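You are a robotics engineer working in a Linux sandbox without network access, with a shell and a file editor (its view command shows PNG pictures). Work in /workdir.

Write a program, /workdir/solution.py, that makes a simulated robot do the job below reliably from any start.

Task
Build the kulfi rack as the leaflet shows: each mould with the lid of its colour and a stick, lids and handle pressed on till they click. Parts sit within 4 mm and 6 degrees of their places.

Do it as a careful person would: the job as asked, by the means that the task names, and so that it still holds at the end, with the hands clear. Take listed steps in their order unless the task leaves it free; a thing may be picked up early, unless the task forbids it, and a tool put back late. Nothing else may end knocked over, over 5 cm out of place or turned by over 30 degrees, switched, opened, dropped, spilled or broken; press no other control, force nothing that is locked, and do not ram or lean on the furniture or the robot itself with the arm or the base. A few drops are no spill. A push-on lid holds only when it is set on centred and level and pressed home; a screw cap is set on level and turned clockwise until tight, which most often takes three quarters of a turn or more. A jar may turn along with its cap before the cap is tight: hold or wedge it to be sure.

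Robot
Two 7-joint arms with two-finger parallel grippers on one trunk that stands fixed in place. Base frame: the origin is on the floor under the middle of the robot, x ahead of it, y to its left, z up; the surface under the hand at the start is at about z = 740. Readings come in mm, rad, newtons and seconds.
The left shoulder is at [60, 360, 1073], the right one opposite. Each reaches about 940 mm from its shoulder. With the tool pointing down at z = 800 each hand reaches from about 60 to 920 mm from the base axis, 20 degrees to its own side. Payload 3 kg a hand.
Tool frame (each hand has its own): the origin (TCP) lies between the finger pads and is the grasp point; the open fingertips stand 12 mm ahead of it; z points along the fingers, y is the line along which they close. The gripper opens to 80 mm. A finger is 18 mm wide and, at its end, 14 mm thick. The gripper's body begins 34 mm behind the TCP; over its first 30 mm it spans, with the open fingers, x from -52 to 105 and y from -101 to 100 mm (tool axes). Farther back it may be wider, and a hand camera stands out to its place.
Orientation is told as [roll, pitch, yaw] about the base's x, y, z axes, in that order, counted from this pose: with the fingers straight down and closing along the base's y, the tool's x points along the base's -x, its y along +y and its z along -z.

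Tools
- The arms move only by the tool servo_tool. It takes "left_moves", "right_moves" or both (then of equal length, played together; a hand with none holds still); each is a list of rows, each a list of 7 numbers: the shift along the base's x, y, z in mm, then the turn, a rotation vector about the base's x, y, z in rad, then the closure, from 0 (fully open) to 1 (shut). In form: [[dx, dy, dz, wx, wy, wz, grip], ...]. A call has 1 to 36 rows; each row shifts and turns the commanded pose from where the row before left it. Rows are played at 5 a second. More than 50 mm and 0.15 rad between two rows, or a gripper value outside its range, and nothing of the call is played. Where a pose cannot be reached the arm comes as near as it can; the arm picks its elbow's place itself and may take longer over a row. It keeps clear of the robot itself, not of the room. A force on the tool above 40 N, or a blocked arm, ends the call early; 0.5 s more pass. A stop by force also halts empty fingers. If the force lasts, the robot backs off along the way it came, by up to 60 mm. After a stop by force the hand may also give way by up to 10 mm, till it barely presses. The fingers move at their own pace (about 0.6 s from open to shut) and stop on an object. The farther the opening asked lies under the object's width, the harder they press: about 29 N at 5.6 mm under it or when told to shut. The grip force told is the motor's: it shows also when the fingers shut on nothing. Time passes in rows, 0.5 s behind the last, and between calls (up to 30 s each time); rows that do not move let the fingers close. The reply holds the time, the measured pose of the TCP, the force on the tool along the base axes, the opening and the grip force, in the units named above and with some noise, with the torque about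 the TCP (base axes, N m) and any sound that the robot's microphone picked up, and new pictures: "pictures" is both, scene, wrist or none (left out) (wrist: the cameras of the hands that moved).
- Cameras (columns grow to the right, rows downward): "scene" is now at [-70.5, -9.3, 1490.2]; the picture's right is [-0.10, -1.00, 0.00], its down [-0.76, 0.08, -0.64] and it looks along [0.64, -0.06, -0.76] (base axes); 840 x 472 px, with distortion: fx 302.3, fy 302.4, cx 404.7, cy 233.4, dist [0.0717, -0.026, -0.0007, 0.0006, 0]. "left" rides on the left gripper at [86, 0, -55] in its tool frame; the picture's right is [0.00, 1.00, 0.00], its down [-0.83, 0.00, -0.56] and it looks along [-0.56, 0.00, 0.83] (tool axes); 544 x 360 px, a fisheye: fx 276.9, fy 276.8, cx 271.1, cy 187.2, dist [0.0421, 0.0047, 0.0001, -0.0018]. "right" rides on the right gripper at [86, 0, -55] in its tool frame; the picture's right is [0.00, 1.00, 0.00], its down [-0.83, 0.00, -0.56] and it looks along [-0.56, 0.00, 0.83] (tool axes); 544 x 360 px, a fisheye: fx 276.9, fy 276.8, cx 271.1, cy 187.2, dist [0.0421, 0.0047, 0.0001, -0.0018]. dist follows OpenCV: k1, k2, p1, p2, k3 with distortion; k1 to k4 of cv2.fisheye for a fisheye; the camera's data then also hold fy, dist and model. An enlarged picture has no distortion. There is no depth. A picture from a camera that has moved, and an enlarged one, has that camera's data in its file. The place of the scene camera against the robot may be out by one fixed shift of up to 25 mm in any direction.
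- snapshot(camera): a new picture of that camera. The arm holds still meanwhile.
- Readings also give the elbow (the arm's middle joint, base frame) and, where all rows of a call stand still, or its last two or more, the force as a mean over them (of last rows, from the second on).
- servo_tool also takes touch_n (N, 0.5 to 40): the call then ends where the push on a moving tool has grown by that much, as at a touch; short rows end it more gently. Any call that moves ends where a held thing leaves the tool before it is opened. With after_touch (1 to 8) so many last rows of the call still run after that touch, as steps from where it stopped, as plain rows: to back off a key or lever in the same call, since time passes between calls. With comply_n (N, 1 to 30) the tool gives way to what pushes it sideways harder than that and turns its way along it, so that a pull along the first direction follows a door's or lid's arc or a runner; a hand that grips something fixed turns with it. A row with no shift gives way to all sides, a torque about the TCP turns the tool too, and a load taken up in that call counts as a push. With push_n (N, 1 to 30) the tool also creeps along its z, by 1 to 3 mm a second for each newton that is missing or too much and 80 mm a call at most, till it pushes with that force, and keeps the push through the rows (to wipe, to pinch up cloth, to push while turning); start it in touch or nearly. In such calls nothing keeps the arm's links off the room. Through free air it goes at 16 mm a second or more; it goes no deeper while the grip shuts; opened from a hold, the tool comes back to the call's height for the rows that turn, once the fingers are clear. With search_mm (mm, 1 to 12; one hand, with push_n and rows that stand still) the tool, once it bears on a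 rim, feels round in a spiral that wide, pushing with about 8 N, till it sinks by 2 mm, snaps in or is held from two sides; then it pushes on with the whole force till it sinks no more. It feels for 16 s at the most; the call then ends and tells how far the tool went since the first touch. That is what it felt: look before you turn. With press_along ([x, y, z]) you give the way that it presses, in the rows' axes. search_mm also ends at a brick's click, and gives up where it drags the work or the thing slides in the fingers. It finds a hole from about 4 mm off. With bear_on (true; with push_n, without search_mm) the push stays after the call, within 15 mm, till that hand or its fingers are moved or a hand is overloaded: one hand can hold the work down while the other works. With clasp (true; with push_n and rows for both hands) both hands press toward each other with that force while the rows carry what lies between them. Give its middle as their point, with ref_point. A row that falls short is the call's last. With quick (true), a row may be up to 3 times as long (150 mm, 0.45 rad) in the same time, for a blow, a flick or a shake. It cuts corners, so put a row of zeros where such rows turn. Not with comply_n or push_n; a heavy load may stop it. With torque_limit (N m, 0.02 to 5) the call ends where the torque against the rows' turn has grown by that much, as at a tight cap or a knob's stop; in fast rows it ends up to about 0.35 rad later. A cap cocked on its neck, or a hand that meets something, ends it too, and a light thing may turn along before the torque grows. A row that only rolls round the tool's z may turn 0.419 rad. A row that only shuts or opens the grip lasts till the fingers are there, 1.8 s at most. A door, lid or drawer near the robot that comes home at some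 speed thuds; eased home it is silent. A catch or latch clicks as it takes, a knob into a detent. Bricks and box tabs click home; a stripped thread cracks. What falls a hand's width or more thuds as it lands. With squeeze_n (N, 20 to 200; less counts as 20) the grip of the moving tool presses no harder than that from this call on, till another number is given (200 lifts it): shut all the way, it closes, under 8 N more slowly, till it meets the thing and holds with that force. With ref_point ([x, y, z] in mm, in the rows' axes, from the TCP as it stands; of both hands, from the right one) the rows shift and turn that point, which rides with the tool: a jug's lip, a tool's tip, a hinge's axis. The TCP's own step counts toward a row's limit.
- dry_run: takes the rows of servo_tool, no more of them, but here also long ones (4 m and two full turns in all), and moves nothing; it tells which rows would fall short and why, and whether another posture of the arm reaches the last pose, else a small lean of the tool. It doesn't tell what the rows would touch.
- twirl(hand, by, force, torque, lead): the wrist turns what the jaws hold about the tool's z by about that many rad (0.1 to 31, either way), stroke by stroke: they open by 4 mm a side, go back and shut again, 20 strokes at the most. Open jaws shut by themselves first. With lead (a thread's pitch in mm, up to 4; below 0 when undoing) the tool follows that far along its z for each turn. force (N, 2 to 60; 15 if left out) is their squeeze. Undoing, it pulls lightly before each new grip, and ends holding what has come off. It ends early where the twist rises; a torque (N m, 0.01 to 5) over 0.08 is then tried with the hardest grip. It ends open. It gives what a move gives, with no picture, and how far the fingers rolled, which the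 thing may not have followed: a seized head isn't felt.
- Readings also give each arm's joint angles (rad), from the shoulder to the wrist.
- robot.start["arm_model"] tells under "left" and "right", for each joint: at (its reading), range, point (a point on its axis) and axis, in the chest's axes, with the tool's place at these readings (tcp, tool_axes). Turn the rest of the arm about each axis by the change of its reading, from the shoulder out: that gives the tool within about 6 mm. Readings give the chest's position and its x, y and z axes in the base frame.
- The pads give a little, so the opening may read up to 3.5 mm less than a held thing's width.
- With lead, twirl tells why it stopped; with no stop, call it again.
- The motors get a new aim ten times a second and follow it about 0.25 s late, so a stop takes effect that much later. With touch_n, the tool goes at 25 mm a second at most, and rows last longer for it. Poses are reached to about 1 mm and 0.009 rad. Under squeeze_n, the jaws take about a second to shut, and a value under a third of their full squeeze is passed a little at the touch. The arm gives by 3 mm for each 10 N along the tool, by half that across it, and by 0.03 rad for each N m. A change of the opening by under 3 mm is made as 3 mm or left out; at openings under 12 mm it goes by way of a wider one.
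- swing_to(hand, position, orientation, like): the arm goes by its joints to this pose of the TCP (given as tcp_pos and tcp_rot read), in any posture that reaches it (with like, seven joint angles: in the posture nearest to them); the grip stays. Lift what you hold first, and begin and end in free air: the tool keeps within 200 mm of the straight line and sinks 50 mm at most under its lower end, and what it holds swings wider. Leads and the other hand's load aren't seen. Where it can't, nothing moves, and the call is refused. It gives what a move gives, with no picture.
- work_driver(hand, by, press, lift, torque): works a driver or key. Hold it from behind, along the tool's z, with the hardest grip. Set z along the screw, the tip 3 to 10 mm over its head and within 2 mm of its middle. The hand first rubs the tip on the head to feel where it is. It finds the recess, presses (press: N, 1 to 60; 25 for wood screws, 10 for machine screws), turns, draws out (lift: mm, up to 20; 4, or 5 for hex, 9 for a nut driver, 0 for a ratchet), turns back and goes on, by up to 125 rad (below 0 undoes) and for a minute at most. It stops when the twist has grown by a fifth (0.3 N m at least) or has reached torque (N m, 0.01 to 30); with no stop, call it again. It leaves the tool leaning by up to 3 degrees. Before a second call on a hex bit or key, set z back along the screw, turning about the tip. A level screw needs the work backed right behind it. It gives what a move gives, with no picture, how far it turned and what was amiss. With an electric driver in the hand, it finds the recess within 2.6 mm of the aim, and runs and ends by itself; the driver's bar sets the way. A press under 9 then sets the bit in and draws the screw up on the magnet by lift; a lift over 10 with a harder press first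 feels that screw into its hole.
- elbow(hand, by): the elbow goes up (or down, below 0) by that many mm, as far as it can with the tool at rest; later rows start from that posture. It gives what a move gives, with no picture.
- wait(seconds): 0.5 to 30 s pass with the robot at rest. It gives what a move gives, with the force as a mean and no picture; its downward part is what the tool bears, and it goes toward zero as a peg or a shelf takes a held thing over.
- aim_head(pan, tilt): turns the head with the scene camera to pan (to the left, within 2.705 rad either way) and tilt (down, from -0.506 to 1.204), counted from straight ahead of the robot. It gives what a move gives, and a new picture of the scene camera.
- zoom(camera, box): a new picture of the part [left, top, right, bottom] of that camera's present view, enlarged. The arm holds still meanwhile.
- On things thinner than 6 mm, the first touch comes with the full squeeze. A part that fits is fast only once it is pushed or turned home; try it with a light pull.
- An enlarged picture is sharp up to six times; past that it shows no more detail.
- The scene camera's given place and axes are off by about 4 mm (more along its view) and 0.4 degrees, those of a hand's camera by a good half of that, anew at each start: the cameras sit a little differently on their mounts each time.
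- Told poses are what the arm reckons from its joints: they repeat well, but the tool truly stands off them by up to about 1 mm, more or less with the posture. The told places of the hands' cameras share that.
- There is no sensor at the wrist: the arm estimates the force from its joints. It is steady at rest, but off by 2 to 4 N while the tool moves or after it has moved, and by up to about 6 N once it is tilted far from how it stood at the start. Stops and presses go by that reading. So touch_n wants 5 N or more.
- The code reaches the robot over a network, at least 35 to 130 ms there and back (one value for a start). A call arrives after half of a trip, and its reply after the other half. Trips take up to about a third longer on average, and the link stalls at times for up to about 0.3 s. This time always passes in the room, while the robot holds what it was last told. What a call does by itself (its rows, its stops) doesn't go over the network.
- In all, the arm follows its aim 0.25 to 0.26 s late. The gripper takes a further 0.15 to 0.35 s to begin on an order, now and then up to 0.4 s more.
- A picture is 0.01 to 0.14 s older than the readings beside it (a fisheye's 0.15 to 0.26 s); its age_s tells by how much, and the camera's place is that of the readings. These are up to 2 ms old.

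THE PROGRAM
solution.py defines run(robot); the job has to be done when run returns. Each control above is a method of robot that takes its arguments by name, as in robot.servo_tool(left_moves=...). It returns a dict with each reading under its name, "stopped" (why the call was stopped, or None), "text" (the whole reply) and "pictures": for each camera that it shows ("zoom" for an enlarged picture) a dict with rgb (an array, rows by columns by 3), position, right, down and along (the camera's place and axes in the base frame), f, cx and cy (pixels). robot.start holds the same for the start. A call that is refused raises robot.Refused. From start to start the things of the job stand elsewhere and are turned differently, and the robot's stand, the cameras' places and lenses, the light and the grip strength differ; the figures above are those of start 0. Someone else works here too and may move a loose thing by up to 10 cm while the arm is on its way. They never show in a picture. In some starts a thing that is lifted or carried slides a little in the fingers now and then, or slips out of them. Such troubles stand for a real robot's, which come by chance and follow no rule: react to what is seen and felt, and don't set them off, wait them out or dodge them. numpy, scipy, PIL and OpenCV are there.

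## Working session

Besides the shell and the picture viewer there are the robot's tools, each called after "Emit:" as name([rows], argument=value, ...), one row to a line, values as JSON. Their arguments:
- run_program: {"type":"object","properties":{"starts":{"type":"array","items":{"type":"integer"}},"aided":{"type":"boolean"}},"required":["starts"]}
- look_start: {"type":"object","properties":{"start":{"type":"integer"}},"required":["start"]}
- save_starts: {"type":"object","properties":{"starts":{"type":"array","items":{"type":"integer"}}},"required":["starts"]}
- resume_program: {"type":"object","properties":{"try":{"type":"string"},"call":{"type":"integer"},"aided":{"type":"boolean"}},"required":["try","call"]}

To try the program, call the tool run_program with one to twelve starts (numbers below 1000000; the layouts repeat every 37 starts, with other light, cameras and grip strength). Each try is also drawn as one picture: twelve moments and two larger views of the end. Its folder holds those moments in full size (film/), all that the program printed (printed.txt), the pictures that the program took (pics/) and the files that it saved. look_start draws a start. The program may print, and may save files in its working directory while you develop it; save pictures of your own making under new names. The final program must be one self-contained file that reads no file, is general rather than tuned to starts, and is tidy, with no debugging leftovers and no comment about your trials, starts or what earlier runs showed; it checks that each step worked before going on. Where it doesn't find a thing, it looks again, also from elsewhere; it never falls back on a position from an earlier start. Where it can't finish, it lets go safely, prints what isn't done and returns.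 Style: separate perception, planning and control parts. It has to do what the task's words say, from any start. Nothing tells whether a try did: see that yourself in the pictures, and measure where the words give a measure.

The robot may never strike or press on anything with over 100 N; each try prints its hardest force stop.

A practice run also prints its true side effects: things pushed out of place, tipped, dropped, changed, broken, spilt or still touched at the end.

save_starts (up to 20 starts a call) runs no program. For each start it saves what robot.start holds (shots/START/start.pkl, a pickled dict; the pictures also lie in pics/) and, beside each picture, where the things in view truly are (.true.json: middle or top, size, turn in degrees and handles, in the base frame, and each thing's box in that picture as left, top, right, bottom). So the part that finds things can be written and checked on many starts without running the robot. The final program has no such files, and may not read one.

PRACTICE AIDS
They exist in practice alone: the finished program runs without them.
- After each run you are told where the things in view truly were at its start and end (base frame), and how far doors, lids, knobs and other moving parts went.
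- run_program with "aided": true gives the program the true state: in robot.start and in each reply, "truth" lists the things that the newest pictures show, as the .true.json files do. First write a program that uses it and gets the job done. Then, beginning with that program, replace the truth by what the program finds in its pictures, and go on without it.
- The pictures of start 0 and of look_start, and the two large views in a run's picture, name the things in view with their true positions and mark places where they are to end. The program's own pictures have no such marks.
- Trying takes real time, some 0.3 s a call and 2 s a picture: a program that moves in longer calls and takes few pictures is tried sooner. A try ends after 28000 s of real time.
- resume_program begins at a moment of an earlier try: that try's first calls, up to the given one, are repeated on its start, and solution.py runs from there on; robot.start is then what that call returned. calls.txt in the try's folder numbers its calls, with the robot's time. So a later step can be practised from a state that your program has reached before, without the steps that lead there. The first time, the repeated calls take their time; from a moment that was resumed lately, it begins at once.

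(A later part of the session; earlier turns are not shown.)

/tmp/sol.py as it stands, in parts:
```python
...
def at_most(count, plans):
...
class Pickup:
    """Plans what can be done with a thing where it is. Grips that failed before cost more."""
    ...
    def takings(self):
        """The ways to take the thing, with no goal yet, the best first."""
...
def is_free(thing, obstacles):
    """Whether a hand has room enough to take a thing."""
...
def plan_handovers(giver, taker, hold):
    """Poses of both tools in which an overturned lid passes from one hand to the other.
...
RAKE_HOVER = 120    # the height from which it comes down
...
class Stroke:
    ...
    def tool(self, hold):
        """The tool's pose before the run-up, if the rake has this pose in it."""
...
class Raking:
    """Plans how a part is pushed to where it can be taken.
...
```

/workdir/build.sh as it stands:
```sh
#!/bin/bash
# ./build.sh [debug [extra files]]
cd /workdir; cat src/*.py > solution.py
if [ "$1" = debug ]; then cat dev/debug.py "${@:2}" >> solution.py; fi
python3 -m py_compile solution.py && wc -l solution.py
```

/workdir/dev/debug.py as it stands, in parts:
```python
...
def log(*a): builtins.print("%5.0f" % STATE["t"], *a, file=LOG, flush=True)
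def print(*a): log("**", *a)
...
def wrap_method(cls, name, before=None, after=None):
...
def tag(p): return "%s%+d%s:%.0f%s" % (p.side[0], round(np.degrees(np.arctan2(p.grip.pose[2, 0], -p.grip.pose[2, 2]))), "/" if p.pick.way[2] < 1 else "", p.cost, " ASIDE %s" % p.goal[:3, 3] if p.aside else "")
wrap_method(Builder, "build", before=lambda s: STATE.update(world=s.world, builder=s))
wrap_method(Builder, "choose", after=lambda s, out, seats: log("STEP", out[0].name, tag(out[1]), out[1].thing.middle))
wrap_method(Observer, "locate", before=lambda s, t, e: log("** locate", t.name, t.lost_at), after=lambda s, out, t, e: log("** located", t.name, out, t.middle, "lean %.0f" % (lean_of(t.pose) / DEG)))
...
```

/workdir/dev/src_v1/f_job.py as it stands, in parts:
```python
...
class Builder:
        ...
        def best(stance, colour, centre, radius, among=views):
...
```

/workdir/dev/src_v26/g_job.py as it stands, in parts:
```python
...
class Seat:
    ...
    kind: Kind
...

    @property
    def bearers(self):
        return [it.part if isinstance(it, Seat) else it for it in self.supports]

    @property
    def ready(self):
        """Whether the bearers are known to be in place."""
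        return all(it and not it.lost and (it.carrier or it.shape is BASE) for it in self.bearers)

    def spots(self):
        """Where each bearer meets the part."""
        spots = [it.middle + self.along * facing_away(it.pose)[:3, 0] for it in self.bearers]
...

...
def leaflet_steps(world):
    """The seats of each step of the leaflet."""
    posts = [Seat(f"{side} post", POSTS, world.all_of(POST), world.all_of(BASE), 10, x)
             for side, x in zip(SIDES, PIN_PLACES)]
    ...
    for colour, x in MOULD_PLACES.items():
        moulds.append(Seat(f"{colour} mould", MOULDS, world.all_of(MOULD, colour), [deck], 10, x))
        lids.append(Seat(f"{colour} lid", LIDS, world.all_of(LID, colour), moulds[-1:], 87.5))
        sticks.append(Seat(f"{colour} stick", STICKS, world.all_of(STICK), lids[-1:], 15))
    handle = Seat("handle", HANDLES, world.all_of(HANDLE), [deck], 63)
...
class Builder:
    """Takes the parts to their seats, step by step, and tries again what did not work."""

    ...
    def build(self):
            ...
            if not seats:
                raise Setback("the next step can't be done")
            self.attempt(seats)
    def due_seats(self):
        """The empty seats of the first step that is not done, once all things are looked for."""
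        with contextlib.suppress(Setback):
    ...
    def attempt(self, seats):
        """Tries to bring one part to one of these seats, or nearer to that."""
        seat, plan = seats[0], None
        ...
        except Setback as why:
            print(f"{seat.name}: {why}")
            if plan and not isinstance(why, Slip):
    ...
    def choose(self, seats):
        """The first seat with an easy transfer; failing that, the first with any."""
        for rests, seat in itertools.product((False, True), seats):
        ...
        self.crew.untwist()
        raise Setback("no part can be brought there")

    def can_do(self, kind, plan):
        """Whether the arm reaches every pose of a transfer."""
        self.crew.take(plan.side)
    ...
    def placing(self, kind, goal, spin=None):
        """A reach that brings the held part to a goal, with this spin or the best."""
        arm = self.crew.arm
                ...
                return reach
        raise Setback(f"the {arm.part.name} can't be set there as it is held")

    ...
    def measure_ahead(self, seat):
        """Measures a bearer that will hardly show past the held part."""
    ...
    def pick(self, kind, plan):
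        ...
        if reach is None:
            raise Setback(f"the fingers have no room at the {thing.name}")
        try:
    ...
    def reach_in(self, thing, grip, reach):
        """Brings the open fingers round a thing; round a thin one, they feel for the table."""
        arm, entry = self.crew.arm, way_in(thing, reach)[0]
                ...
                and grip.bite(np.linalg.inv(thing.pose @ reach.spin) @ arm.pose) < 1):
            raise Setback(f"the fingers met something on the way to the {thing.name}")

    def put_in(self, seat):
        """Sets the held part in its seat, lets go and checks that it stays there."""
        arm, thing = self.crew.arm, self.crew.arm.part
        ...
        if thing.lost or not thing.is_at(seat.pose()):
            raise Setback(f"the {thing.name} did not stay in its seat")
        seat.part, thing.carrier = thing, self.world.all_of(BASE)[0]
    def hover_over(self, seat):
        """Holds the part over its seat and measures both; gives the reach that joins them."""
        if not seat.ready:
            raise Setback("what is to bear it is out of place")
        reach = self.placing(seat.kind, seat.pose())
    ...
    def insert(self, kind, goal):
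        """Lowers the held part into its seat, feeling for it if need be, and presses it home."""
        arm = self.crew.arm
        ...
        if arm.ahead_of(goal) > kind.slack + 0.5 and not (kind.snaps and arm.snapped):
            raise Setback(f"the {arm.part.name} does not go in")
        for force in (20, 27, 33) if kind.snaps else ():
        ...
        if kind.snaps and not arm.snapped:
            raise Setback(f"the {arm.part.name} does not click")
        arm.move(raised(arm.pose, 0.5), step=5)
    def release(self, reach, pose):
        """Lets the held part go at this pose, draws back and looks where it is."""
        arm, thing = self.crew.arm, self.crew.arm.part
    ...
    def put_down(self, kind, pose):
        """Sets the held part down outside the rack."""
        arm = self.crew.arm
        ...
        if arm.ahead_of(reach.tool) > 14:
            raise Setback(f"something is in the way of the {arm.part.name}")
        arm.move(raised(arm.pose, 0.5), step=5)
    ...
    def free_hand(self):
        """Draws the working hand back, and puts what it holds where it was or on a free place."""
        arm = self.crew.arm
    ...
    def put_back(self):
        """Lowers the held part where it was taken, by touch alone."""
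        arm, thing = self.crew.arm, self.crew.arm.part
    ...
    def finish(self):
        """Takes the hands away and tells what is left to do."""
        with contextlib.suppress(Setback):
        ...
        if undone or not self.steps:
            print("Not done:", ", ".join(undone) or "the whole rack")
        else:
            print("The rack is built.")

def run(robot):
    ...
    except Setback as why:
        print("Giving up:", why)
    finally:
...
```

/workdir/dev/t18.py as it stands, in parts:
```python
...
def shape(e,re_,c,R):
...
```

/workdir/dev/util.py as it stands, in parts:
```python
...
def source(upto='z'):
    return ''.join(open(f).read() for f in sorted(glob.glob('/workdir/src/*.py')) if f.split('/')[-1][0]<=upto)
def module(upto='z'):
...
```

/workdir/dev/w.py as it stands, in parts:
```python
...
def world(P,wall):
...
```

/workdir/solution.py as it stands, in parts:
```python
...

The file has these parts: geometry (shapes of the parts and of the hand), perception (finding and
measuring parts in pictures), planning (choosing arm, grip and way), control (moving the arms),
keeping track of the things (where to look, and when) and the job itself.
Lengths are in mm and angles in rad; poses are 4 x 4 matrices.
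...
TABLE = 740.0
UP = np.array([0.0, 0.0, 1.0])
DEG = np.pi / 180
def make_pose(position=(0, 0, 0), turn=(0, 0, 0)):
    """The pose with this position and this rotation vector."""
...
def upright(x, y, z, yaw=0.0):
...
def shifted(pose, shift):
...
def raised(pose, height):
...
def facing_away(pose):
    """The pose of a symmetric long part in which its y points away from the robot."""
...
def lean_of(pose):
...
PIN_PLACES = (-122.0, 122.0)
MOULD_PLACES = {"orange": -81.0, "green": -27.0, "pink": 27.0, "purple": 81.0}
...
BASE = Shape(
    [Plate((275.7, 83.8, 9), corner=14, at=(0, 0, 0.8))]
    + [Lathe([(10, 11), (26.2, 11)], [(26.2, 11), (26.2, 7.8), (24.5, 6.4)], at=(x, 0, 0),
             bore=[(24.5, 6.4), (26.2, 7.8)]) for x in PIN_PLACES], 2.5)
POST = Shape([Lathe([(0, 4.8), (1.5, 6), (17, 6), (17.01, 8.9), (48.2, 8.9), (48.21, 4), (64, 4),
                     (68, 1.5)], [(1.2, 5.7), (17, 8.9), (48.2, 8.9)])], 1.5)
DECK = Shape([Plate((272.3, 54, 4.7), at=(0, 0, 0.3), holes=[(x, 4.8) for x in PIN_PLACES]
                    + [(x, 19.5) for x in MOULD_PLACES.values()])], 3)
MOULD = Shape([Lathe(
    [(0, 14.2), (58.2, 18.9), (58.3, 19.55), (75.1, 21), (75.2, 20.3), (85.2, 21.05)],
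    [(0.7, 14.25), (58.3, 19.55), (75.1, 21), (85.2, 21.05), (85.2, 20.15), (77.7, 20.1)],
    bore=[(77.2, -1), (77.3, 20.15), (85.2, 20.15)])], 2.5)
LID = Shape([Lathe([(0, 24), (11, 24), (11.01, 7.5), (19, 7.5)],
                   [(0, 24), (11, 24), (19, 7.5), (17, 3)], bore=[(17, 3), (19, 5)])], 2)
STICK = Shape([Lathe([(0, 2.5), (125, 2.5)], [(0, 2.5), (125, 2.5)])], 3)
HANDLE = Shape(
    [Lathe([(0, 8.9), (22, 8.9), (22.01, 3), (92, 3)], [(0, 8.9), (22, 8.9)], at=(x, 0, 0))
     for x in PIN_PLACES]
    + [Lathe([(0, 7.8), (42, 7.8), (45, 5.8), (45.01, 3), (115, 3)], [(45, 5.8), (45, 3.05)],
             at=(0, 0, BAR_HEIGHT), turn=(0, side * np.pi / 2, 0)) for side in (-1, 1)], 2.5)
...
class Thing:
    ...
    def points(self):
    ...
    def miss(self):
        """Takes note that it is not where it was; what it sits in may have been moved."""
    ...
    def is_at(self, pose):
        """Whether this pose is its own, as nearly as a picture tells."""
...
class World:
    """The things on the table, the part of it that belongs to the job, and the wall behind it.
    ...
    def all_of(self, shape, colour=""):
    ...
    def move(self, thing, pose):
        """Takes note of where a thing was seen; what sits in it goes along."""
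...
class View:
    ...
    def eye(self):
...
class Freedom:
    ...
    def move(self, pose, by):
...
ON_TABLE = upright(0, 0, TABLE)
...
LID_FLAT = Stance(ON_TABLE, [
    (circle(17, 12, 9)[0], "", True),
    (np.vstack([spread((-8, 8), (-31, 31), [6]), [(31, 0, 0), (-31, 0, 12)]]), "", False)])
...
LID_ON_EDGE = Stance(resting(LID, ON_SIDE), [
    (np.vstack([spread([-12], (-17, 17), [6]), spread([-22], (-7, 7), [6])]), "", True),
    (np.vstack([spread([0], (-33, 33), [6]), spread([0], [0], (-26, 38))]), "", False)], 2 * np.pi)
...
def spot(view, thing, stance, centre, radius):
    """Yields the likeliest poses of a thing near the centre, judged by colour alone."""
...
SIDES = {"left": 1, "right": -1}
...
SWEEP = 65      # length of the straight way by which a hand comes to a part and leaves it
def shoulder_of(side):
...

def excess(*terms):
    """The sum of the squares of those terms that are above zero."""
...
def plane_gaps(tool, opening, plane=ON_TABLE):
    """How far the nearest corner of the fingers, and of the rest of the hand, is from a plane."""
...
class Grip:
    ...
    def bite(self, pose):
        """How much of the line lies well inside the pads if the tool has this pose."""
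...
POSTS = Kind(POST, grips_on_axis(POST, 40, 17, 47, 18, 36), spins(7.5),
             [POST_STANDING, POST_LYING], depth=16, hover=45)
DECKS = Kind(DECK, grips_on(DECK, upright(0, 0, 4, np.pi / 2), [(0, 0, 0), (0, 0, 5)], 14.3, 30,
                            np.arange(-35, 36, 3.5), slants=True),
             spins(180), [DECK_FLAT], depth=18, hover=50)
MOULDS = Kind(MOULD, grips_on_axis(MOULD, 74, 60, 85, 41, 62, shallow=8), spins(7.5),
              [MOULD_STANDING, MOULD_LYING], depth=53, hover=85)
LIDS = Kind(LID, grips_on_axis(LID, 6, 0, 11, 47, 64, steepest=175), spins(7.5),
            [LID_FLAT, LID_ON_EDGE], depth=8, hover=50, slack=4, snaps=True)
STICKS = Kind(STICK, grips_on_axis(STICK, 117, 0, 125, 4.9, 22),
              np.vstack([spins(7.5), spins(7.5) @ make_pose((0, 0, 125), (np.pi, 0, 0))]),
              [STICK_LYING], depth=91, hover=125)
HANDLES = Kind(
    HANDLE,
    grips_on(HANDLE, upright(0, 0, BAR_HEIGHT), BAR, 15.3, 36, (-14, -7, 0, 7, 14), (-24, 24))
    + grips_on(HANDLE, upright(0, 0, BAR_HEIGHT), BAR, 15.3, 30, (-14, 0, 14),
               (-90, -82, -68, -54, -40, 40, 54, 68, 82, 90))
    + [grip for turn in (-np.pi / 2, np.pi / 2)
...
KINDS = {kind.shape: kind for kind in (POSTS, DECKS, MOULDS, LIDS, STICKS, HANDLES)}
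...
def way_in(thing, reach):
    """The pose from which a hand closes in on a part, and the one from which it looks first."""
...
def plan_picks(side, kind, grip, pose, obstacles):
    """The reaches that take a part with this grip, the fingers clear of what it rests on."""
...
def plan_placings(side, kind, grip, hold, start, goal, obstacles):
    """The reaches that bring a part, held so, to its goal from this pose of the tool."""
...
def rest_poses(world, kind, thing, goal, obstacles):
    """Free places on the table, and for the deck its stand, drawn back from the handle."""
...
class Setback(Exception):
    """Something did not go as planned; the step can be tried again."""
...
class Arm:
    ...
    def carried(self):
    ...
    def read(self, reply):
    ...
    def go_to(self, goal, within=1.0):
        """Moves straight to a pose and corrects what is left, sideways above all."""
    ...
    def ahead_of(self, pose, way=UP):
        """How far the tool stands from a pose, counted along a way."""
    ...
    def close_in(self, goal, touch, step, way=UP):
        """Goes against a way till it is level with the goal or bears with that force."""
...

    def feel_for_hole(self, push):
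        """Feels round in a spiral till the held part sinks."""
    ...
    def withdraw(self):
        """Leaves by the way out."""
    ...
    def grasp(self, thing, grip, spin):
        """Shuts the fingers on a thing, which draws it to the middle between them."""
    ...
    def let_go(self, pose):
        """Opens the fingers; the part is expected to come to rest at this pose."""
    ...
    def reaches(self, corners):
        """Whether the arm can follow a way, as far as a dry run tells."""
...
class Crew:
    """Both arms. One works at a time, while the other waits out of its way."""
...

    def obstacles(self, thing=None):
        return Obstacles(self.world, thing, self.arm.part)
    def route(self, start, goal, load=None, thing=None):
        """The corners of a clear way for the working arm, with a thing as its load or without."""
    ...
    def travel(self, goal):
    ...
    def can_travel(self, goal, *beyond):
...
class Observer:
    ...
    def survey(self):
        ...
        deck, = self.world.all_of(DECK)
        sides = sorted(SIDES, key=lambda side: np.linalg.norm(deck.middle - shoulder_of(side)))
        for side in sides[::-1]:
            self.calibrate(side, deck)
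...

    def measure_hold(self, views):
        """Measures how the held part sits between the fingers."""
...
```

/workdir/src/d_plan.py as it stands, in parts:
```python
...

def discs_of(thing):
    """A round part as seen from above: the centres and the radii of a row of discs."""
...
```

View /tmp/r_mould.png

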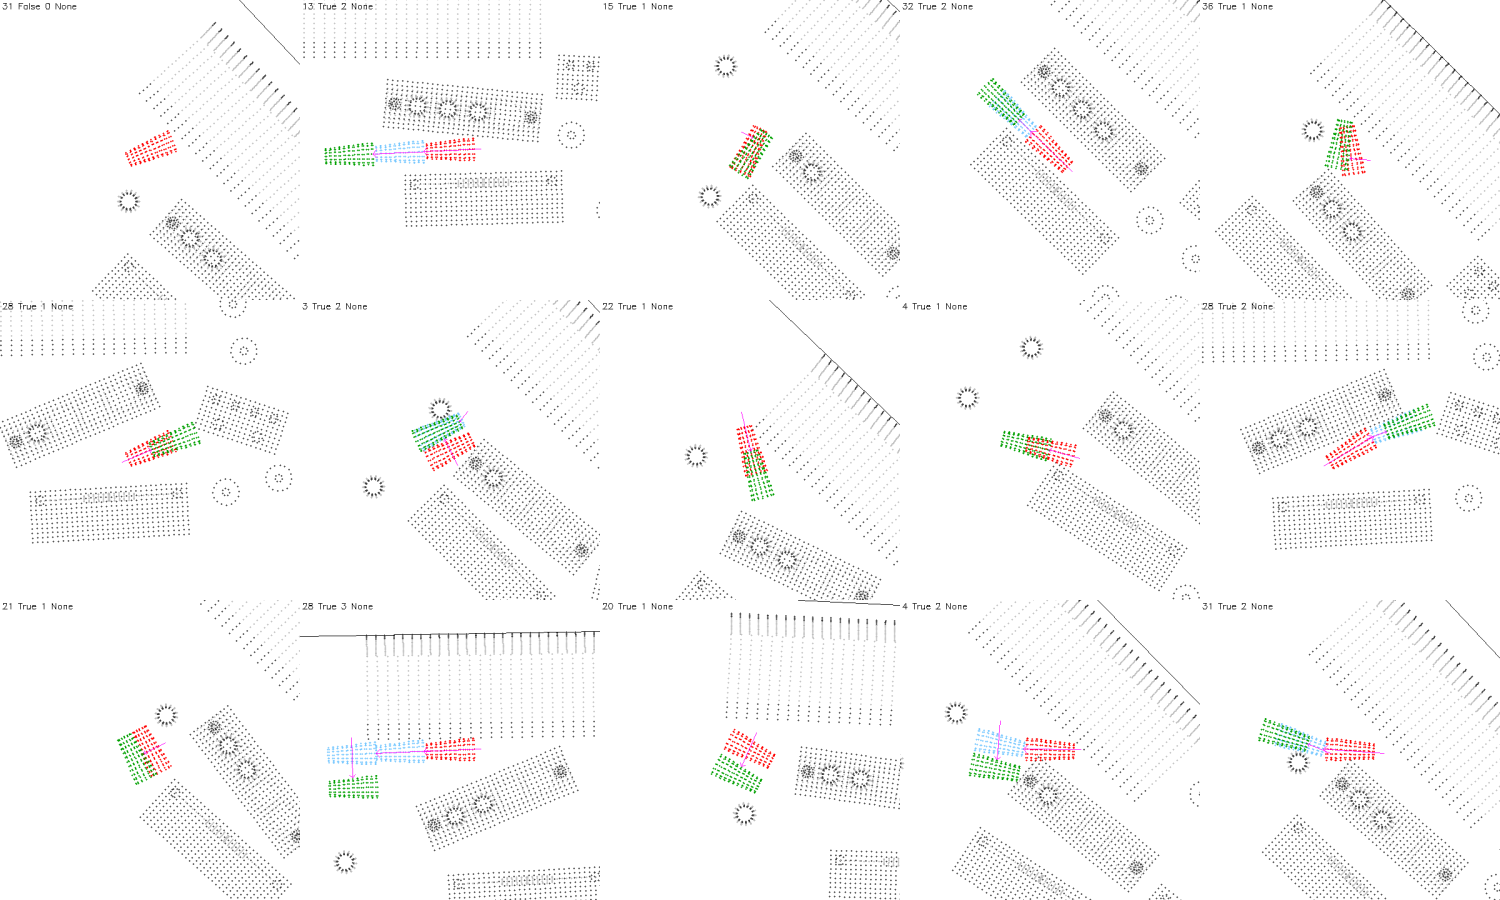

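```bash
cd /workdir; git init -q 2>/dev/null; rm -rf .git; mv src/g_job.py dev/g_job_old.py
cat > src/g_handle.py <<'E'
# ======================================================================================
# Handling parts
# ======================================================================================

@contextlib.contextmanager
def trying(name):
    """Tells of a setback and goes on, unless the held part is gone."""
    try:
        yield
    except Slip:
        raise
    except Setback as why:
        print(f"{name}: {why}")


class Handler:
    """Takes parts, carries them and sets them down, and checks each move by sight and by touch."""

    def __init__(self, crew, observer):
        self.crew, self.observer, self.world = crew, observer, crew.world

    # ------------------------------------------------------------ taking

    def pick(self, plan):
        """Measures a thing from close by, takes it as planned and lifts it clear."""
        arm, thing, grip = self.crew.take(plan.side), plan.thing, plan.grip
        arm.opening = max(grip.opening, 50)
        self.crew.travel(way_in(thing, plan.pick)[1])
        self.observer.sight(thing, 8 if thing.carrier else 13)
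        spun = replace(KINDS[thing.shape], spins=plan.pick.spin[None])
        reach = next(plan_picks(arm.side, spun, grip, thing.pose, self.crew.obstacles(thing)), None)
        if reach is None:
            raise Setback(f"the fingers have no room at the {thing.name}")
        try:
            self.reach_in(thing, grip, reach)
            arm.grasp(thing, grip, reach.spin)
        except Setback:
            thing.miss()
            raise
        way = reach.way if reach.way[2] > 0.9 else UP
        arm.way_out = way, shifted(reach.tool, (48 if way is UP else SWEEP) * way)
        arm.withdraw()

    def reach_in(self, thing, grip, reach):
        """Brings the open fingers round a thing; round a thin one, they feel for the table."""
        arm, entry = self.crew.arm, way_in(thing, reach)[0]
        arm.opening = grip.opening
        arm.go_to(entry)
        arm.way_out = reach.way, entry
        if arm.close_in(reach.tool, touch=10, step=5, way=reach.way):
            arm.move(shifted(arm.pose, 0.7 * reach.way), step=5)
        elif plane_gaps(reach.tool, grip.opening)[0] < 1:
            arm.feel_for_table(reach.tool)
        else:
            arm.go_to(reach.tool, within=0.8)
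        if (arm.ahead_of(reach.tool, reach.way) > 3
                and grip.bite(np.linalg.inv(thing.pose @ reach.spin) @ arm.pose) < 1):
            raise Setback(f"the fingers met something on the way to the {thing.name}")

    def hand_over(self):
        """Passes a lid that is held from its underside to the other hand."""
        giver, taker, lid = self.crew.arm, self.crew.other, self.crew.arm.part
        self.crew.rise()
        self.observer.look_at_hold()
        for give, take, grip in at_most(30, plan_handovers(giver.side, taker.side, giver.hold)):
            entry = take @ make_pose((0, 0, -SWEEP))
            if self.crew.can_travel(give) and taker.reaches([entry, take]):
                break
        else:
            raise Setback("the hands can't meet")
        self.crew.travel(give)
        giver.go_to(give)
        rest, lid.pose = upright(*lid.pose[:2, 3], TABLE), giver.carried.pose
        try:
            taker.opening = grip.opening
            taker.go_to(entry)
            taker.way_out = -take[:3, 2], entry
            taker.close_in(take, touch=10, step=5, way=-take[:3, 2])
            taker.go_to(take)
            taker.grasp(lid, grip, np.eye(4))
            giver.let_go(rest)
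            giver.way_out, taker.way_out = (-give[:3, 2], give @ make_pose((0, 0, -SWEEP))), None
        finally:
            lid.pose, self.crew.arm = rest, giver if taker.part else taker
            self.crew.take(self.crew.other.side)

    # ------------------------------------------------------------ raking

    def rake(self, thing):
        """Gives a thing a push with the held stick and looks where it went; tells if it could."""
        arm = self.crew.arm
        for stroke, *_ in at_most(6, Raking(self.world, thing, arm.part, arm.side,
                                            arm.hold).series()):
            start = stroke.tool(arm.hold)
            if self.crew.can_travel(raised(start, RAKE_HOVER), start, shifted(start, stroke.shift)):
                break
        else:
            return False
        self.crew.travel(raised(start, RAKE_HOVER))
        self.observer.look_at_hold()
        start = stroke.tool(arm.hold)
        arm.go_to(raised(start, RAKE_HOVER))
        arm.way_out = UP, arm.aim
        try:
            arm.close_in(raised(start, 4), touch=7, step=5)
            arm.feel_for_table(start)
            if arm.ahead_of(start) > 6:
                raise Setback(f"the stick met something on the way to the {thing.name}")
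            arm.close_in(shifted(arm.aim, stroke.shift), touch=7, step=3, way=-stroke.way)
            thing.pose = stroke.after.pose
            arm.move(shifted(arm.aim, -4 * stroke.way), step=5)
        finally:
            thing.miss()
        self.observer.find_missing()
        return True

    # ------------------------------------------------------------ setting down

    def placing(self, goal, hover, spin=None):
        """A reach that brings the held part to a goal, with this spin or the best."""
        arm, kind = self.crew.arm, KINDS[self.crew.arm.part.shape]
        spun = kind if spin is None else replace(kind, spins=spin[None])
        for reach in at_most(8, plan_placings(arm.side, spun, arm.grip, arm.hold, arm.aim, goal,
                                              self.crew.obstacles())):
            if spin is not None or self.crew.can_travel(raised(reach.tool, hover), reach.tool):
                return reach
        raise Setback(f"the {arm.part.name} can't be set there as it is held")

    def put_in(self, seat):
        """Sets the held part in its seat, lets go and checks that it stays there."""
        arm, thing = self.crew.arm, self.crew.arm.part
        for _ in range(3):
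            with trying(seat.name):
                arm.withdraw()
                self.observer.find_missing()
                reach = self.hover_over(seat)
                self.insert(seat.kind, reach.tool)
                break
        else:
            raise Setback(f"the {thing.name} is not in")
        self.release(reach, seat.pose())
        if thing.lost or not thing.is_at(seat.pose()):
            raise Setback(f"the {thing.name} did not stay in its seat")
        seat.part, thing.carrier = thing, seat.bearers[0].carrier or seat.bearers[0]

    def hover_over(self, seat):
        """Holds the part over its seat and measures both; gives the reach that joins them."""
        if not seat.ready:
            raise Setback("what is to bear it is out of place")
        reach = self.placing(seat.pose(), seat.kind.hover)
        self.crew.travel(raised(reach.tool, seat.kind.hover))
        if seat.kind is HANDLES:
            self.observer.look_at_hold()
            self.observer.check_rack()
        else:
            self.observer.line_up(seat.bearers, seat.spots())
        return self.placing(seat.pose(), seat.kind.hover, reach.spin)

    def insert(self, kind, goal):
        """Lowers the held part into its seat, feeling for it if need be, and presses it home."""
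        arm = self.crew.arm
        arm.go_to(raised(goal, kind.depth + 6), within=0.5)
        arm.way_out, arm.snapped = (UP, raised(goal, kind.hover)), False
        if kind.depth < 25 or not arm.close_in(raised(goal, 8), touch=9, step=5):
            arm.close_in(raised(goal, -4), touch=9, step=2)
        if arm.ahead_of(goal) > kind.slack and not (kind.snaps and arm.snapped):
            arm.feel_for_hole(12)
        if arm.ahead_of(goal) > kind.slack + 0.5 and not (kind.snaps and arm.snapped):
            raise Setback(f"the {arm.part.name} does not go in")
        for force in (20, 27, 33) if kind.snaps else ():
            if not arm.snapped:
                arm.close_in(raised(goal, -4 - 0.35 * force), touch=force, step=1.5)
                arm.move(raised(arm.pose, 0.5), step=5)
        if kind.snaps and not arm.snapped:
            raise Setback(f"the {arm.part.name} does not click")
        arm.move(raised(arm.pose, 0.5), step=5)

    def release(self, reach, pose):
        """Lets the held part go at this pose, draws back and looks where it is."""
        arm, thing = self.crew.arm, self.crew.arm.part
        arm.let_go(pose)
        entry, lookout = way_in(thing, replace(reach, tool=arm.aim))
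        arm.way_out = reach.way, entry
        arm.withdraw()
        arm.move(lookout, step=20)
        if not self.observer.sees_in_place(thing):
            thing.miss()
            self.observer.find_missing()

    def put_down(self, pose):
        """Sets the held part down outside the rack."""
        arm, hover = self.crew.arm, KINDS[self.crew.arm.part.shape].hover
        reach = self.placing(pose, hover)
        self.crew.travel(raised(reach.tool, hover))
        self.observer.look_at_hold()
        reach = self.placing(pose, hover, reach.spin)
        arm.go_to(raised(reach.tool, 40))
        arm.way_out = UP, arm.aim
        if not arm.close_in(raised(reach.tool, 6), touch=9, step=5):
            arm.close_in(raised(reach.tool, -4), touch=7, step=2)
        if arm.ahead_of(reach.tool) > 14:
            raise Setback(f"something is in the way of the {arm.part.name}")
        arm.move(raised(arm.pose, 0.5), step=5)
        self.release(reach, pose)

    def free_hand(self):
        """Draws the working hand back, and puts what it holds where it was or on a free place."""
        arm, thing = self.crew.arm, self.crew.arm.part
        with contextlib.suppress(Setback):
            arm.withdraw()
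        if arm.part:
            free = rest_poses(self.world, thing, thing.pose, self.crew.obstacles())
            for pose in [thing.pose, *free[:6]]:
                with contextlib.suppress(Setback):
                    if arm.part:
                        self.put_down(pose)
        if arm.part:
            self.put_back()

    def put_back(self):
        """Lowers the held part where it was taken, by touch alone."""
        arm, thing = self.crew.arm, self.crew.arm.part
        with contextlib.suppress(Setback):
            taken_at = thing.pose @ np.linalg.inv(arm.first_hold)
            self.crew.travel(raised(taken_at, KINDS[thing.shape].hover))
        if arm.part:
            with contextlib.suppress(Slip):
                arm.close_in(ON_TABLE, touch=8, step=5)
                arm.let_go(arm.carried.pose)
                thing.miss()
        self.crew.rise()


E
cat > src/h_job.py <<'E'
# ======================================================================================
# The job
# ======================================================================================

EASY = 60       # the highest cost of a transfer that is taken without looking for a better way
STROKES = 10    # the most that are made with a rake before it is put back


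@dataclass(eq=False)
class Seat:
    """A place for a part, with the things that fit it and the one that was put there.

    It lies on its supports (things or other seats), that far off their middle and at that height.
    """
    name: str
    kind: Kind
    choices: list
    supports: list
    height: float
    offset: tuple = (0, 0)
    part: Thing = None
    patience: int = 10

    @property
    def bearers(self):
        return [it.part if isinstance(it, Seat) else it for it in self.supports]

    @property
    def ready(self):
        """Whether the bearers are known to be in place."""
        return all(it and not it.lost and (it.carrier or it.shape not in KINDS)
                   for it in self.bearers)

    def spots(self):
        """Where each bearer meets the part."""
        spots = [it.middle + facing_away(it.pose)[:3, :2] @ self.offset for it in self.bearers]
        return [np.r_[spot[:2], TABLE + self.height + self.kind.depth] for spot in spots]

    def pose(self):
        spots = self.spots()
        dx, dy, _ = spots[1] - spots[0] if len(spots) > 1 else self.bearers[0].pose[:3, 0]
        return upright(*np.mean(spots, 0)[:2], TABLE + self.height, np.arctan2(dy, dx))


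def leaflet_steps(world):
    """The seats of each step of the leaflet."""
    posts = [Seat(f"{side} post", POSTS, world.all_of(POST), world.all_of(BASE), 10, (x, 0))
             for side, x in zip(SIDES, PIN_PLACES)]
    deck = Seat("deck", DECKS, world.all_of(DECK), posts, 58)
    moulds, lids, sticks = [], [], []
    for colour, x in MOULD_PLACES.items():
        moulds += [Seat(f"{colour} mould", MOULDS, world.all_of(MOULD, colour), [deck], 10, (x, 0))]
        lids += [Seat(f"{colour} lid", LIDS, world.all_of(LID, colour), moulds[-1:], 87.5)]
        sticks += [Seat(f"{colour} stick", STICKS, world.all_of(STICK), lids[-1:], 15)]
    handle = Seat("handle", HANDLES, world.all_of(HANDLE), [deck], 63)
    return [posts, [deck], moulds, lids, sticks, [handle]]


def holder_seat(stick):
    """The place in the holder where this stick stands."""
    holder = stick.carrier
    offset = (stick.middle - holder.middle) @ facing_away(holder.pose)[:3, :2]
    return Seat("holder", replace(STICKS, depth=35, hover=70), [stick], [holder], 8, offset)


class Builder:
    """Takes the parts to their seats, step by step, and tries again what did not work."""

    def __init__(self, robot):
        self.world = World()
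        self.crew = Crew(robot, self.world)
        self.observer = Observer(robot, self.crew)
        self.handler = Handler(self.crew, self.observer)
        self.steps, self.failures = [], Counter()

    @property
    def seats(self):
        return list(itertools.chain(*self.steps))

    def build(self):
        self.observer.survey()
        self.steps = leaflet_steps(self.world)
        while seats := self.due_seats():
            seats = [seat for seat in seats if seat.patience > 0 and seat.ready]
            if not seats:
                raise Setback("the next step can't be done")
            self.attempt(seats)

    def due_seats(self):
        """The empty seats of the first step that is not done, once all things are looked for."""
        with contextlib.suppress(Setback):
            self.observer.find_missing()
        for seat in self.seats:
            if seat.part and not seat.part.carrier:
                seat.part = None
        empty = [[seat for seat in step if not seat.part] for step in self.steps]
        return next(filter(None, empty), [])

    def attempt(self, seats):
        """Tries to bring one part to one of these seats, or nearer to that."""
        seat, plan = seats[0], None
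        try:
            if choice := self.choose(seats):
                seat, plan = choice
                self.transfer(seat, plan)
            else:
                thing, plan = self.choose_rake(seats)
                self.rake_out(thing, plan)
        except Setback as why:
            print(f"{seat.name}: {why}")
            if plan and not isinstance(why, Slip):
                self.failures[plan.thing, plan.side, plan.grip] += 1
            self.handler.free_hand()
        seat.patience -= 1

    def transfer(self, seat, plan):
        if seat.kind is HANDLES and not plan.aside:
            self.observer.measure_ahead(seat.bearers[0], seat.spots()[0])
        self.handler.pick(plan)
        if plan.place is None:
            self.handler.hand_over()
        if plan.aside:
            self.handler.put_down(plan.goal)
        else:
            self.handler.put_in(seat)

    def rake_out(self, thing, plan):
        """Borrows a stick to draw a thing to where it can be taken."""
        rake = plan.thing
        home = next((seat for seat in self.seats if seat.part is rake), None) or holder_seat(rake)
        self.handler.pick(plan)
        for _ in range(STROKES):
            with trying(thing.name):
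                self.observer.find_missing()
                if (thing.lost or not self.handler.rake(thing)
                        or is_free(thing, self.crew.obstacles(thing))):
                    break
        self.handler.put_in(home)

    def finish(self):
        """Takes the hands away and tells what is left to do."""
        with contextlib.suppress(Setback):
            self.handler.free_hand()
            self.crew.park()
        undone = [seat.name for seat in self.seats if not seat.part]
        if undone or not self.steps:
            print("Not done:", ", ".join(undone) or "the whole rack")
        else:
            print("The rack is built.")

    # ------------------------------------------------------------ choosing

    def spares(self, seat):
        """The things that could go to a seat."""
        seated = [other.part for other in self.seats]
        return [thing for thing in seat.choices if thing not in seated and not thing.lost]

    def pickup(self, thing):
        return Pickup(thing, self.crew.obstacles(thing), self.failures)

    def transfers(self, seat, detours):
        """The transfers that serve a seat, the best first; with detours, also by way of a rest.

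        An overturned lid is only taken, since the other hand has to go on with it.
        """
        plans = []
        for pickup in map(self.pickup, self.spares(seat)):
            if seat.kind is LIDS and lean_of(pickup.thing.pose) > 120 * DEG:
                plans += [pickup.takings()]
            else:
                plans += [pickup.transfers(seat.pose())]
                plans += [pickup.detours(self.world, seat.pose())] if detours else []
        return heapq.merge(*plans, key=by_cost)

    def choose(self, seats):
        """The first seat with an easy transfer; failing that, the first with any."""
        for detours, seat in itertools.product((False, True), seats):
            for plan in at_most(12, self.transfers(seat, detours)):
                if plan.cost > EASY and not detours:
                    break
                if self.can_do(plan):
                    return seat, plan
        return None

    def choose_rake(self, seats):
        """A part that lies where no hand can take it, and how to take a stick that gets it out."""
        sticks = [stick for stick in self.world.all_of(STICK) if stick.carrier and not stick.lost]
        for thing in dict.fromkeys(itertools.chain(*map(self.spares, seats))):
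            for side in nearest_first(thing.middle) * can_be_raked(thing):
                plans = heapq.merge(*[self.pickup(it).takings() for it in sticks], key=by_cost)
                plans = at_most(6, (plan for plan in plans if plan.side == side))
                for plan in at_most(1, filter(self.can_do, plans)):
                    if any(Raking(self.world, thing, plan.thing, side, plan.hold).series()):
                        return thing, plan
        self.crew.untwist()
        raise Setback("no part can be brought there")

    def can_do(self, plan):
        """Whether the arm reaches every pose of a transfer."""
        self.crew.take(plan.side)
        entry, lookout = way_in(plan.thing, plan.pick)
        onward = []
        if plan.place:
            above = raised(plan.place.tool, KINDS[plan.thing.shape].hover)
            load = replace(plan.thing, pose=plan.hold)
            onward = [*self.crew.route(entry, above, load, plan.thing), plan.place.tool]
        reached = self.crew.can_travel(lookout, entry, plan.pick.tool, entry, *onward)
        self.failures[plan.thing, plan.side, plan.grip] += 0.5 * (not reached)
        return reached


def run(robot):
    builder = Builder(robot)
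    try:
        builder.build()
    except Setback as why:
        print("Giving up:", why)
    finally:
        builder.finish()
E
cd dev; cat > ed.py <<'E'
def sub(f,a,b):
    s=open(f).read(); assert s.count(a)==1,(f,a,s.count(a)); open(f,'w').write(s.replace(a,b))
A,B,C,D,E,F,G,H=['/workdir/src/'+n+'.py' for n in('a_geometry','b_fit','c_find','d_plan','e_control','f_watch','g_handle','h_job')]
E
python3 - <<'E'
from ed import *
sub(D,'''def excess(*terms):''','''def nearest_first(point):
    """The sides, beginning with that of the arm that is nearer to a point."""
    return sorted(SIDES, key=lambda side: np.linalg.norm(point - shoulder_of(side)))


def excess(*terms):''')
sub(D,'''def discs_of(thing):''','''def can_be_raked(thing):
    return thing.shape.round and bool(thing.points[:, 2].max() < TABLE + 65)


def discs_of(thing):''')
sub(F,'''        sides = sorted(SIDES, key=lambda side: np.linalg.norm(deck.middle - shoulder_of(side)))
        for side in sides[::-1]:''','''        for side in nearest_first(deck.middle)[::-1]:''')
sub(F,'''    def measure_hold(self, views):''','''    def measure_ahead(self, bearer, spot):
        """Measures a bearer that will hardly show past the part that it is to bear."""
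        if self.look_out(spot, side=self.crew.arm.side):
            self.sight(bearer, 6)

    def measure_hold(self, views):''')
sub(E,'''    def feel_for_hole(self, push):''','''    def feel_for_table(self, goal):
        """Goes down to a little under the goal or till it touches, and rises just clear."""
        self.close_in(raised(goal, -4), touch=6, step=1)
        self.move(raised(self.pose, 0.7), step=5)

    def feel_for_hole(self, push):''')
sub(E,'''    def obstacles(self, thing=None):''','''    @property
    def other(self):
        return next(arm for arm in self.arms.values() if arm is not self.arm)

    def obstacles(self, thing=None):''')
sub(D,'[LID_FLAT, LID_ON_EDGE], depth=8','[LID_FLAT], depth=8')
sub(A,'''The file has these parts: geometry (shapes of the parts and of the hand), perception (finding and
measuring parts in pictures), planning (choosing arm, grip and way), control (moving the arms),
keeping track of the things (where to look, and when) and the job itself.''','''The file has these parts: geometry (shapes of the parts and of the hand), perception (finding and
measuring parts in pictures), planning (choosing arm, grip and way), control (moving the arms),
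keeping track of the things (where to look, and when), handling parts, and the job itself.''')
d='debug.py'
sub(d,'''wrap_method(Builder, "choose", after=lambda s, out, seats: log("STEP", out[0].name, tag(out[1]), out[1].thing.middle))''','''wrap_method(Builder, "transfer", before=lambda s, seat, p: log("STEP", seat.name, tag(p), p.thing.middle))
wrap_method(Builder, "rake_out", before=lambda s, t, p: log("** STEP RAKE", t.name, t.middle, tag(p)))
wrap_method(Handler, "hand_over", before=lambda s: log("** STEP HANDOVER"))
_series = Raking.series
def series(self):
    for out in _series(self):
        log("SERIES", *["[c%.0f at %s way %s len %d lean %.0f -> %s]" % (k.cost, k.contact, k.way * 10, k.length, lean_of(k.rake) / DEG, k.after.middle) for k in out]); yield out
Raking.series = series''')
E
cd ..; ./build.sh debug; awk 'length>100' src/*.py; python3 -c "import solution"; rm -f log.txt; python3 -m pyflakes solution.py 2>&1 | head
```

```text
2744 solution.py
python3.13: No module named pyflakes
```

Emit:
run_program(starts=[13,35], aided=true)

```text
start 13: the program ran to its end; ended at 991 s after 497 calls; force stops 0; side effects: none; picture: runs/028_start13/film.png
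truly, at the start (base frame, mm): kulfi rack base middle [529.0, -21.0, 753.0], turned -95.0 degrees; rack post middle [568.0, -228.0, 782.0], turned -93.0 degrees; rack post middle [564.0, -300.0, 782.0], turned -93.0 degrees; holed deck middle [354.0, -59.0, 762.0], turned -88.0 degrees; orange kulfi mould middle [472.0, 176.0, 782.0], turned -135.0 degrees; bamboo stick middle [609.0, -212.0, 810.0], turned -93.0 degrees; green kulfi mould middle [409.0, 250.0, 782.0], turned -80.0 degrees; bamboo stick middle [607.0, -248.0, 810.0], turned -93.0 degrees; pink kulfi mould middle [566.0, 298.0, 782.0], turned 7.0 degrees; bamboo stick middle [605.0, -284.0, 810.0], turned -93.0 degrees; purple kulfi mould middle [382.0, 161.0, 782.0], turned -72.0 degrees; bamboo stick middle [604.0, -320.0, 810.0], turned -93.0 degrees; orange mould lid middle [448.0, -303.0, 749.0], turned -93.0 degrees; green mould lid middle [351.0, -283.0, 749.0], turned 176.0 degrees; pink mould lid middle [762.0, -226.0, 749.0], turned 56.0 degrees; purple mould lid middle [486.0, -213.0, 749.0], turned -87.0 degrees
truly, at the end (base frame, mm): kulfi rack base middle [529.0, -21.0, 753.0], turned -95.0 degrees; rack post middle [518.0, -142.0, 784.0], turned 40.0 degrees; rack post middle [540.0, 101.0, 784.0], turned -35.0 degrees; holed deck middle [529.0, -21.0, 800.0], turned 85.0 degrees; orange kulfi mould middle [535.0, 60.0, 792.0], turned -134.0 degrees; bamboo stick middle [530.0, 5.0, 818.0], turned -90.0 degrees; green kulfi mould middle [530.0, 5.0, 792.0], turned -92.0 degrees; bamboo stick middle [523.0, -103.0, 817.0], turned 164.0 degrees; pink kulfi mould middle [526.0, -48.0, 792.0], turned -2.0 degrees; bamboo stick middle [525.0, -49.0, 818.0], turned -97.0 degrees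; purple kulfi mould middle [523.0, -102.0, 792.0], turned -66.0 degrees; bamboo stick middle [535.0, 59.0, 817.0], turned -96.0 degrees; orange mould lid middle [535.0, 60.0, 837.0], turned -89.0 degrees; green mould lid middle [530.0, 5.0, 837.0], turned -156.0 degrees; pink mould lid middle [526.0, -48.0, 837.0], turned 101.0 degrees; purple mould lid middle [523.0, -102.0, 837.0], turned -78.0 degrees
  754 ** locate stick [ 607.  -249.6  855.4]
  767 ** located stick True [ 608.7 -246.6  816.6] lean 3
  872 ** purple stick: the stick does not go in
  905 ** purple stick: the stick does not go in
  979 ** untwist right [-64.5 -13.8 101.8 130.7  -5.7  29.3 -40.8]
  991 ** The rack is built.

start 35: the program ran to its end; ended at 920 s after 470 calls; force stops 0; side effects: none; picture: runs/028_start35/film.png
truly, at the start (base frame, mm): kulfi rack base middle [530.0, 344.0, 753.0], turned -74.0 degrees; rack post middle [543.0, 109.0, 782.0], turned -86.0 degrees; rack post middle [549.0, 37.0, 782.0], turned -86.0 degrees; holed deck middle [363.0, 337.0, 762.0], turned -92.0 degrees; orange kulfi mould middle [483.0, 560.0, 782.0], turned 168.0 degrees; bamboo stick middle [582.0, 130.0, 810.0], turned -86.0 degrees; green kulfi mould middle [434.0, 640.0, 782.0], turned 175.0 degrees; bamboo stick middle [585.0, 94.0, 810.0], turned -86.0 degrees; pink kulfi mould middle [591.0, 583.0, 782.0], turned -35.0 degrees; bamboo stick middle [587.0, 58.0, 810.0], turned -86.0 degrees; purple kulfi mould middle [365.0, 577.0, 782.0], turned -119.0 degrees; bamboo stick middle [590.0, 22.0, 810.0], turned -86.0 degrees; orange mould lid middle [761.0, 73.0, 749.0], turned 65.0 degrees; green mould lid middle [341.0, 92.0, 749.0], turned -178.0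 degrees; pink mould lid middle [454.0, 64.0, 749.0], turned -176.0 degrees; purple mould lid middle [424.0, 150.0, 749.0], turned -109.0 degrees
truly, at the end (base frame, mm): kulfi rack base middle [530.0, 344.0, 753.0], turned -74.0 degrees; rack post middle [563.0, 227.0, 784.0], turned 173.0 degrees; holed deck middle [530.0, 345.0, 800.0], turned -74.0 degrees; orange kulfi mould middle [506.0, 422.0, 792.0], turned 167.0 degrees; bamboo stick middle [506.0, 423.0, 817.0], turned -35.0 degrees; green kulfi mould middle [523.0, 370.0, 792.0], turned 149.0 degrees; bamboo stick middle [522.0, 371.0, 817.0], turned -80.0 degrees; pink kulfi mould middle [537.0, 318.0, 792.0], turned -52.0 degrees; bamboo stick middle [537.0, 318.0, 817.0], turned -76.0 degrees; purple kulfi mould middle [553.0, 267.0, 792.0], turned -95.0 degrees; bamboo stick middle [554.0, 267.0, 818.0], turned -75.0 degrees; orange mould lid middle [506.0, 422.0, 837.0], turned 94.0 degrees; green mould lid middle [523.0, 370.0, 837.0], turned -179.0 degrees; pink mould lid middle [537.0, 318.0, 837.0], turned -171.0 degrees; purple mould lid middle [553.0, 267.0, 837.0], turned -108.0 degrees; bow handle middle [530.0, 344.0, 859.0], turned -74.0 degrees
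  517 ** STEP RAKE orange lid [760.8  72.9 749.5] l+0:0
  570 ** locate orange lid [752.1  77.9 749.5]
  595 ** located orange lid True [748.6  79.1 749.3] lean 0
  920 ** The rack is built.
```

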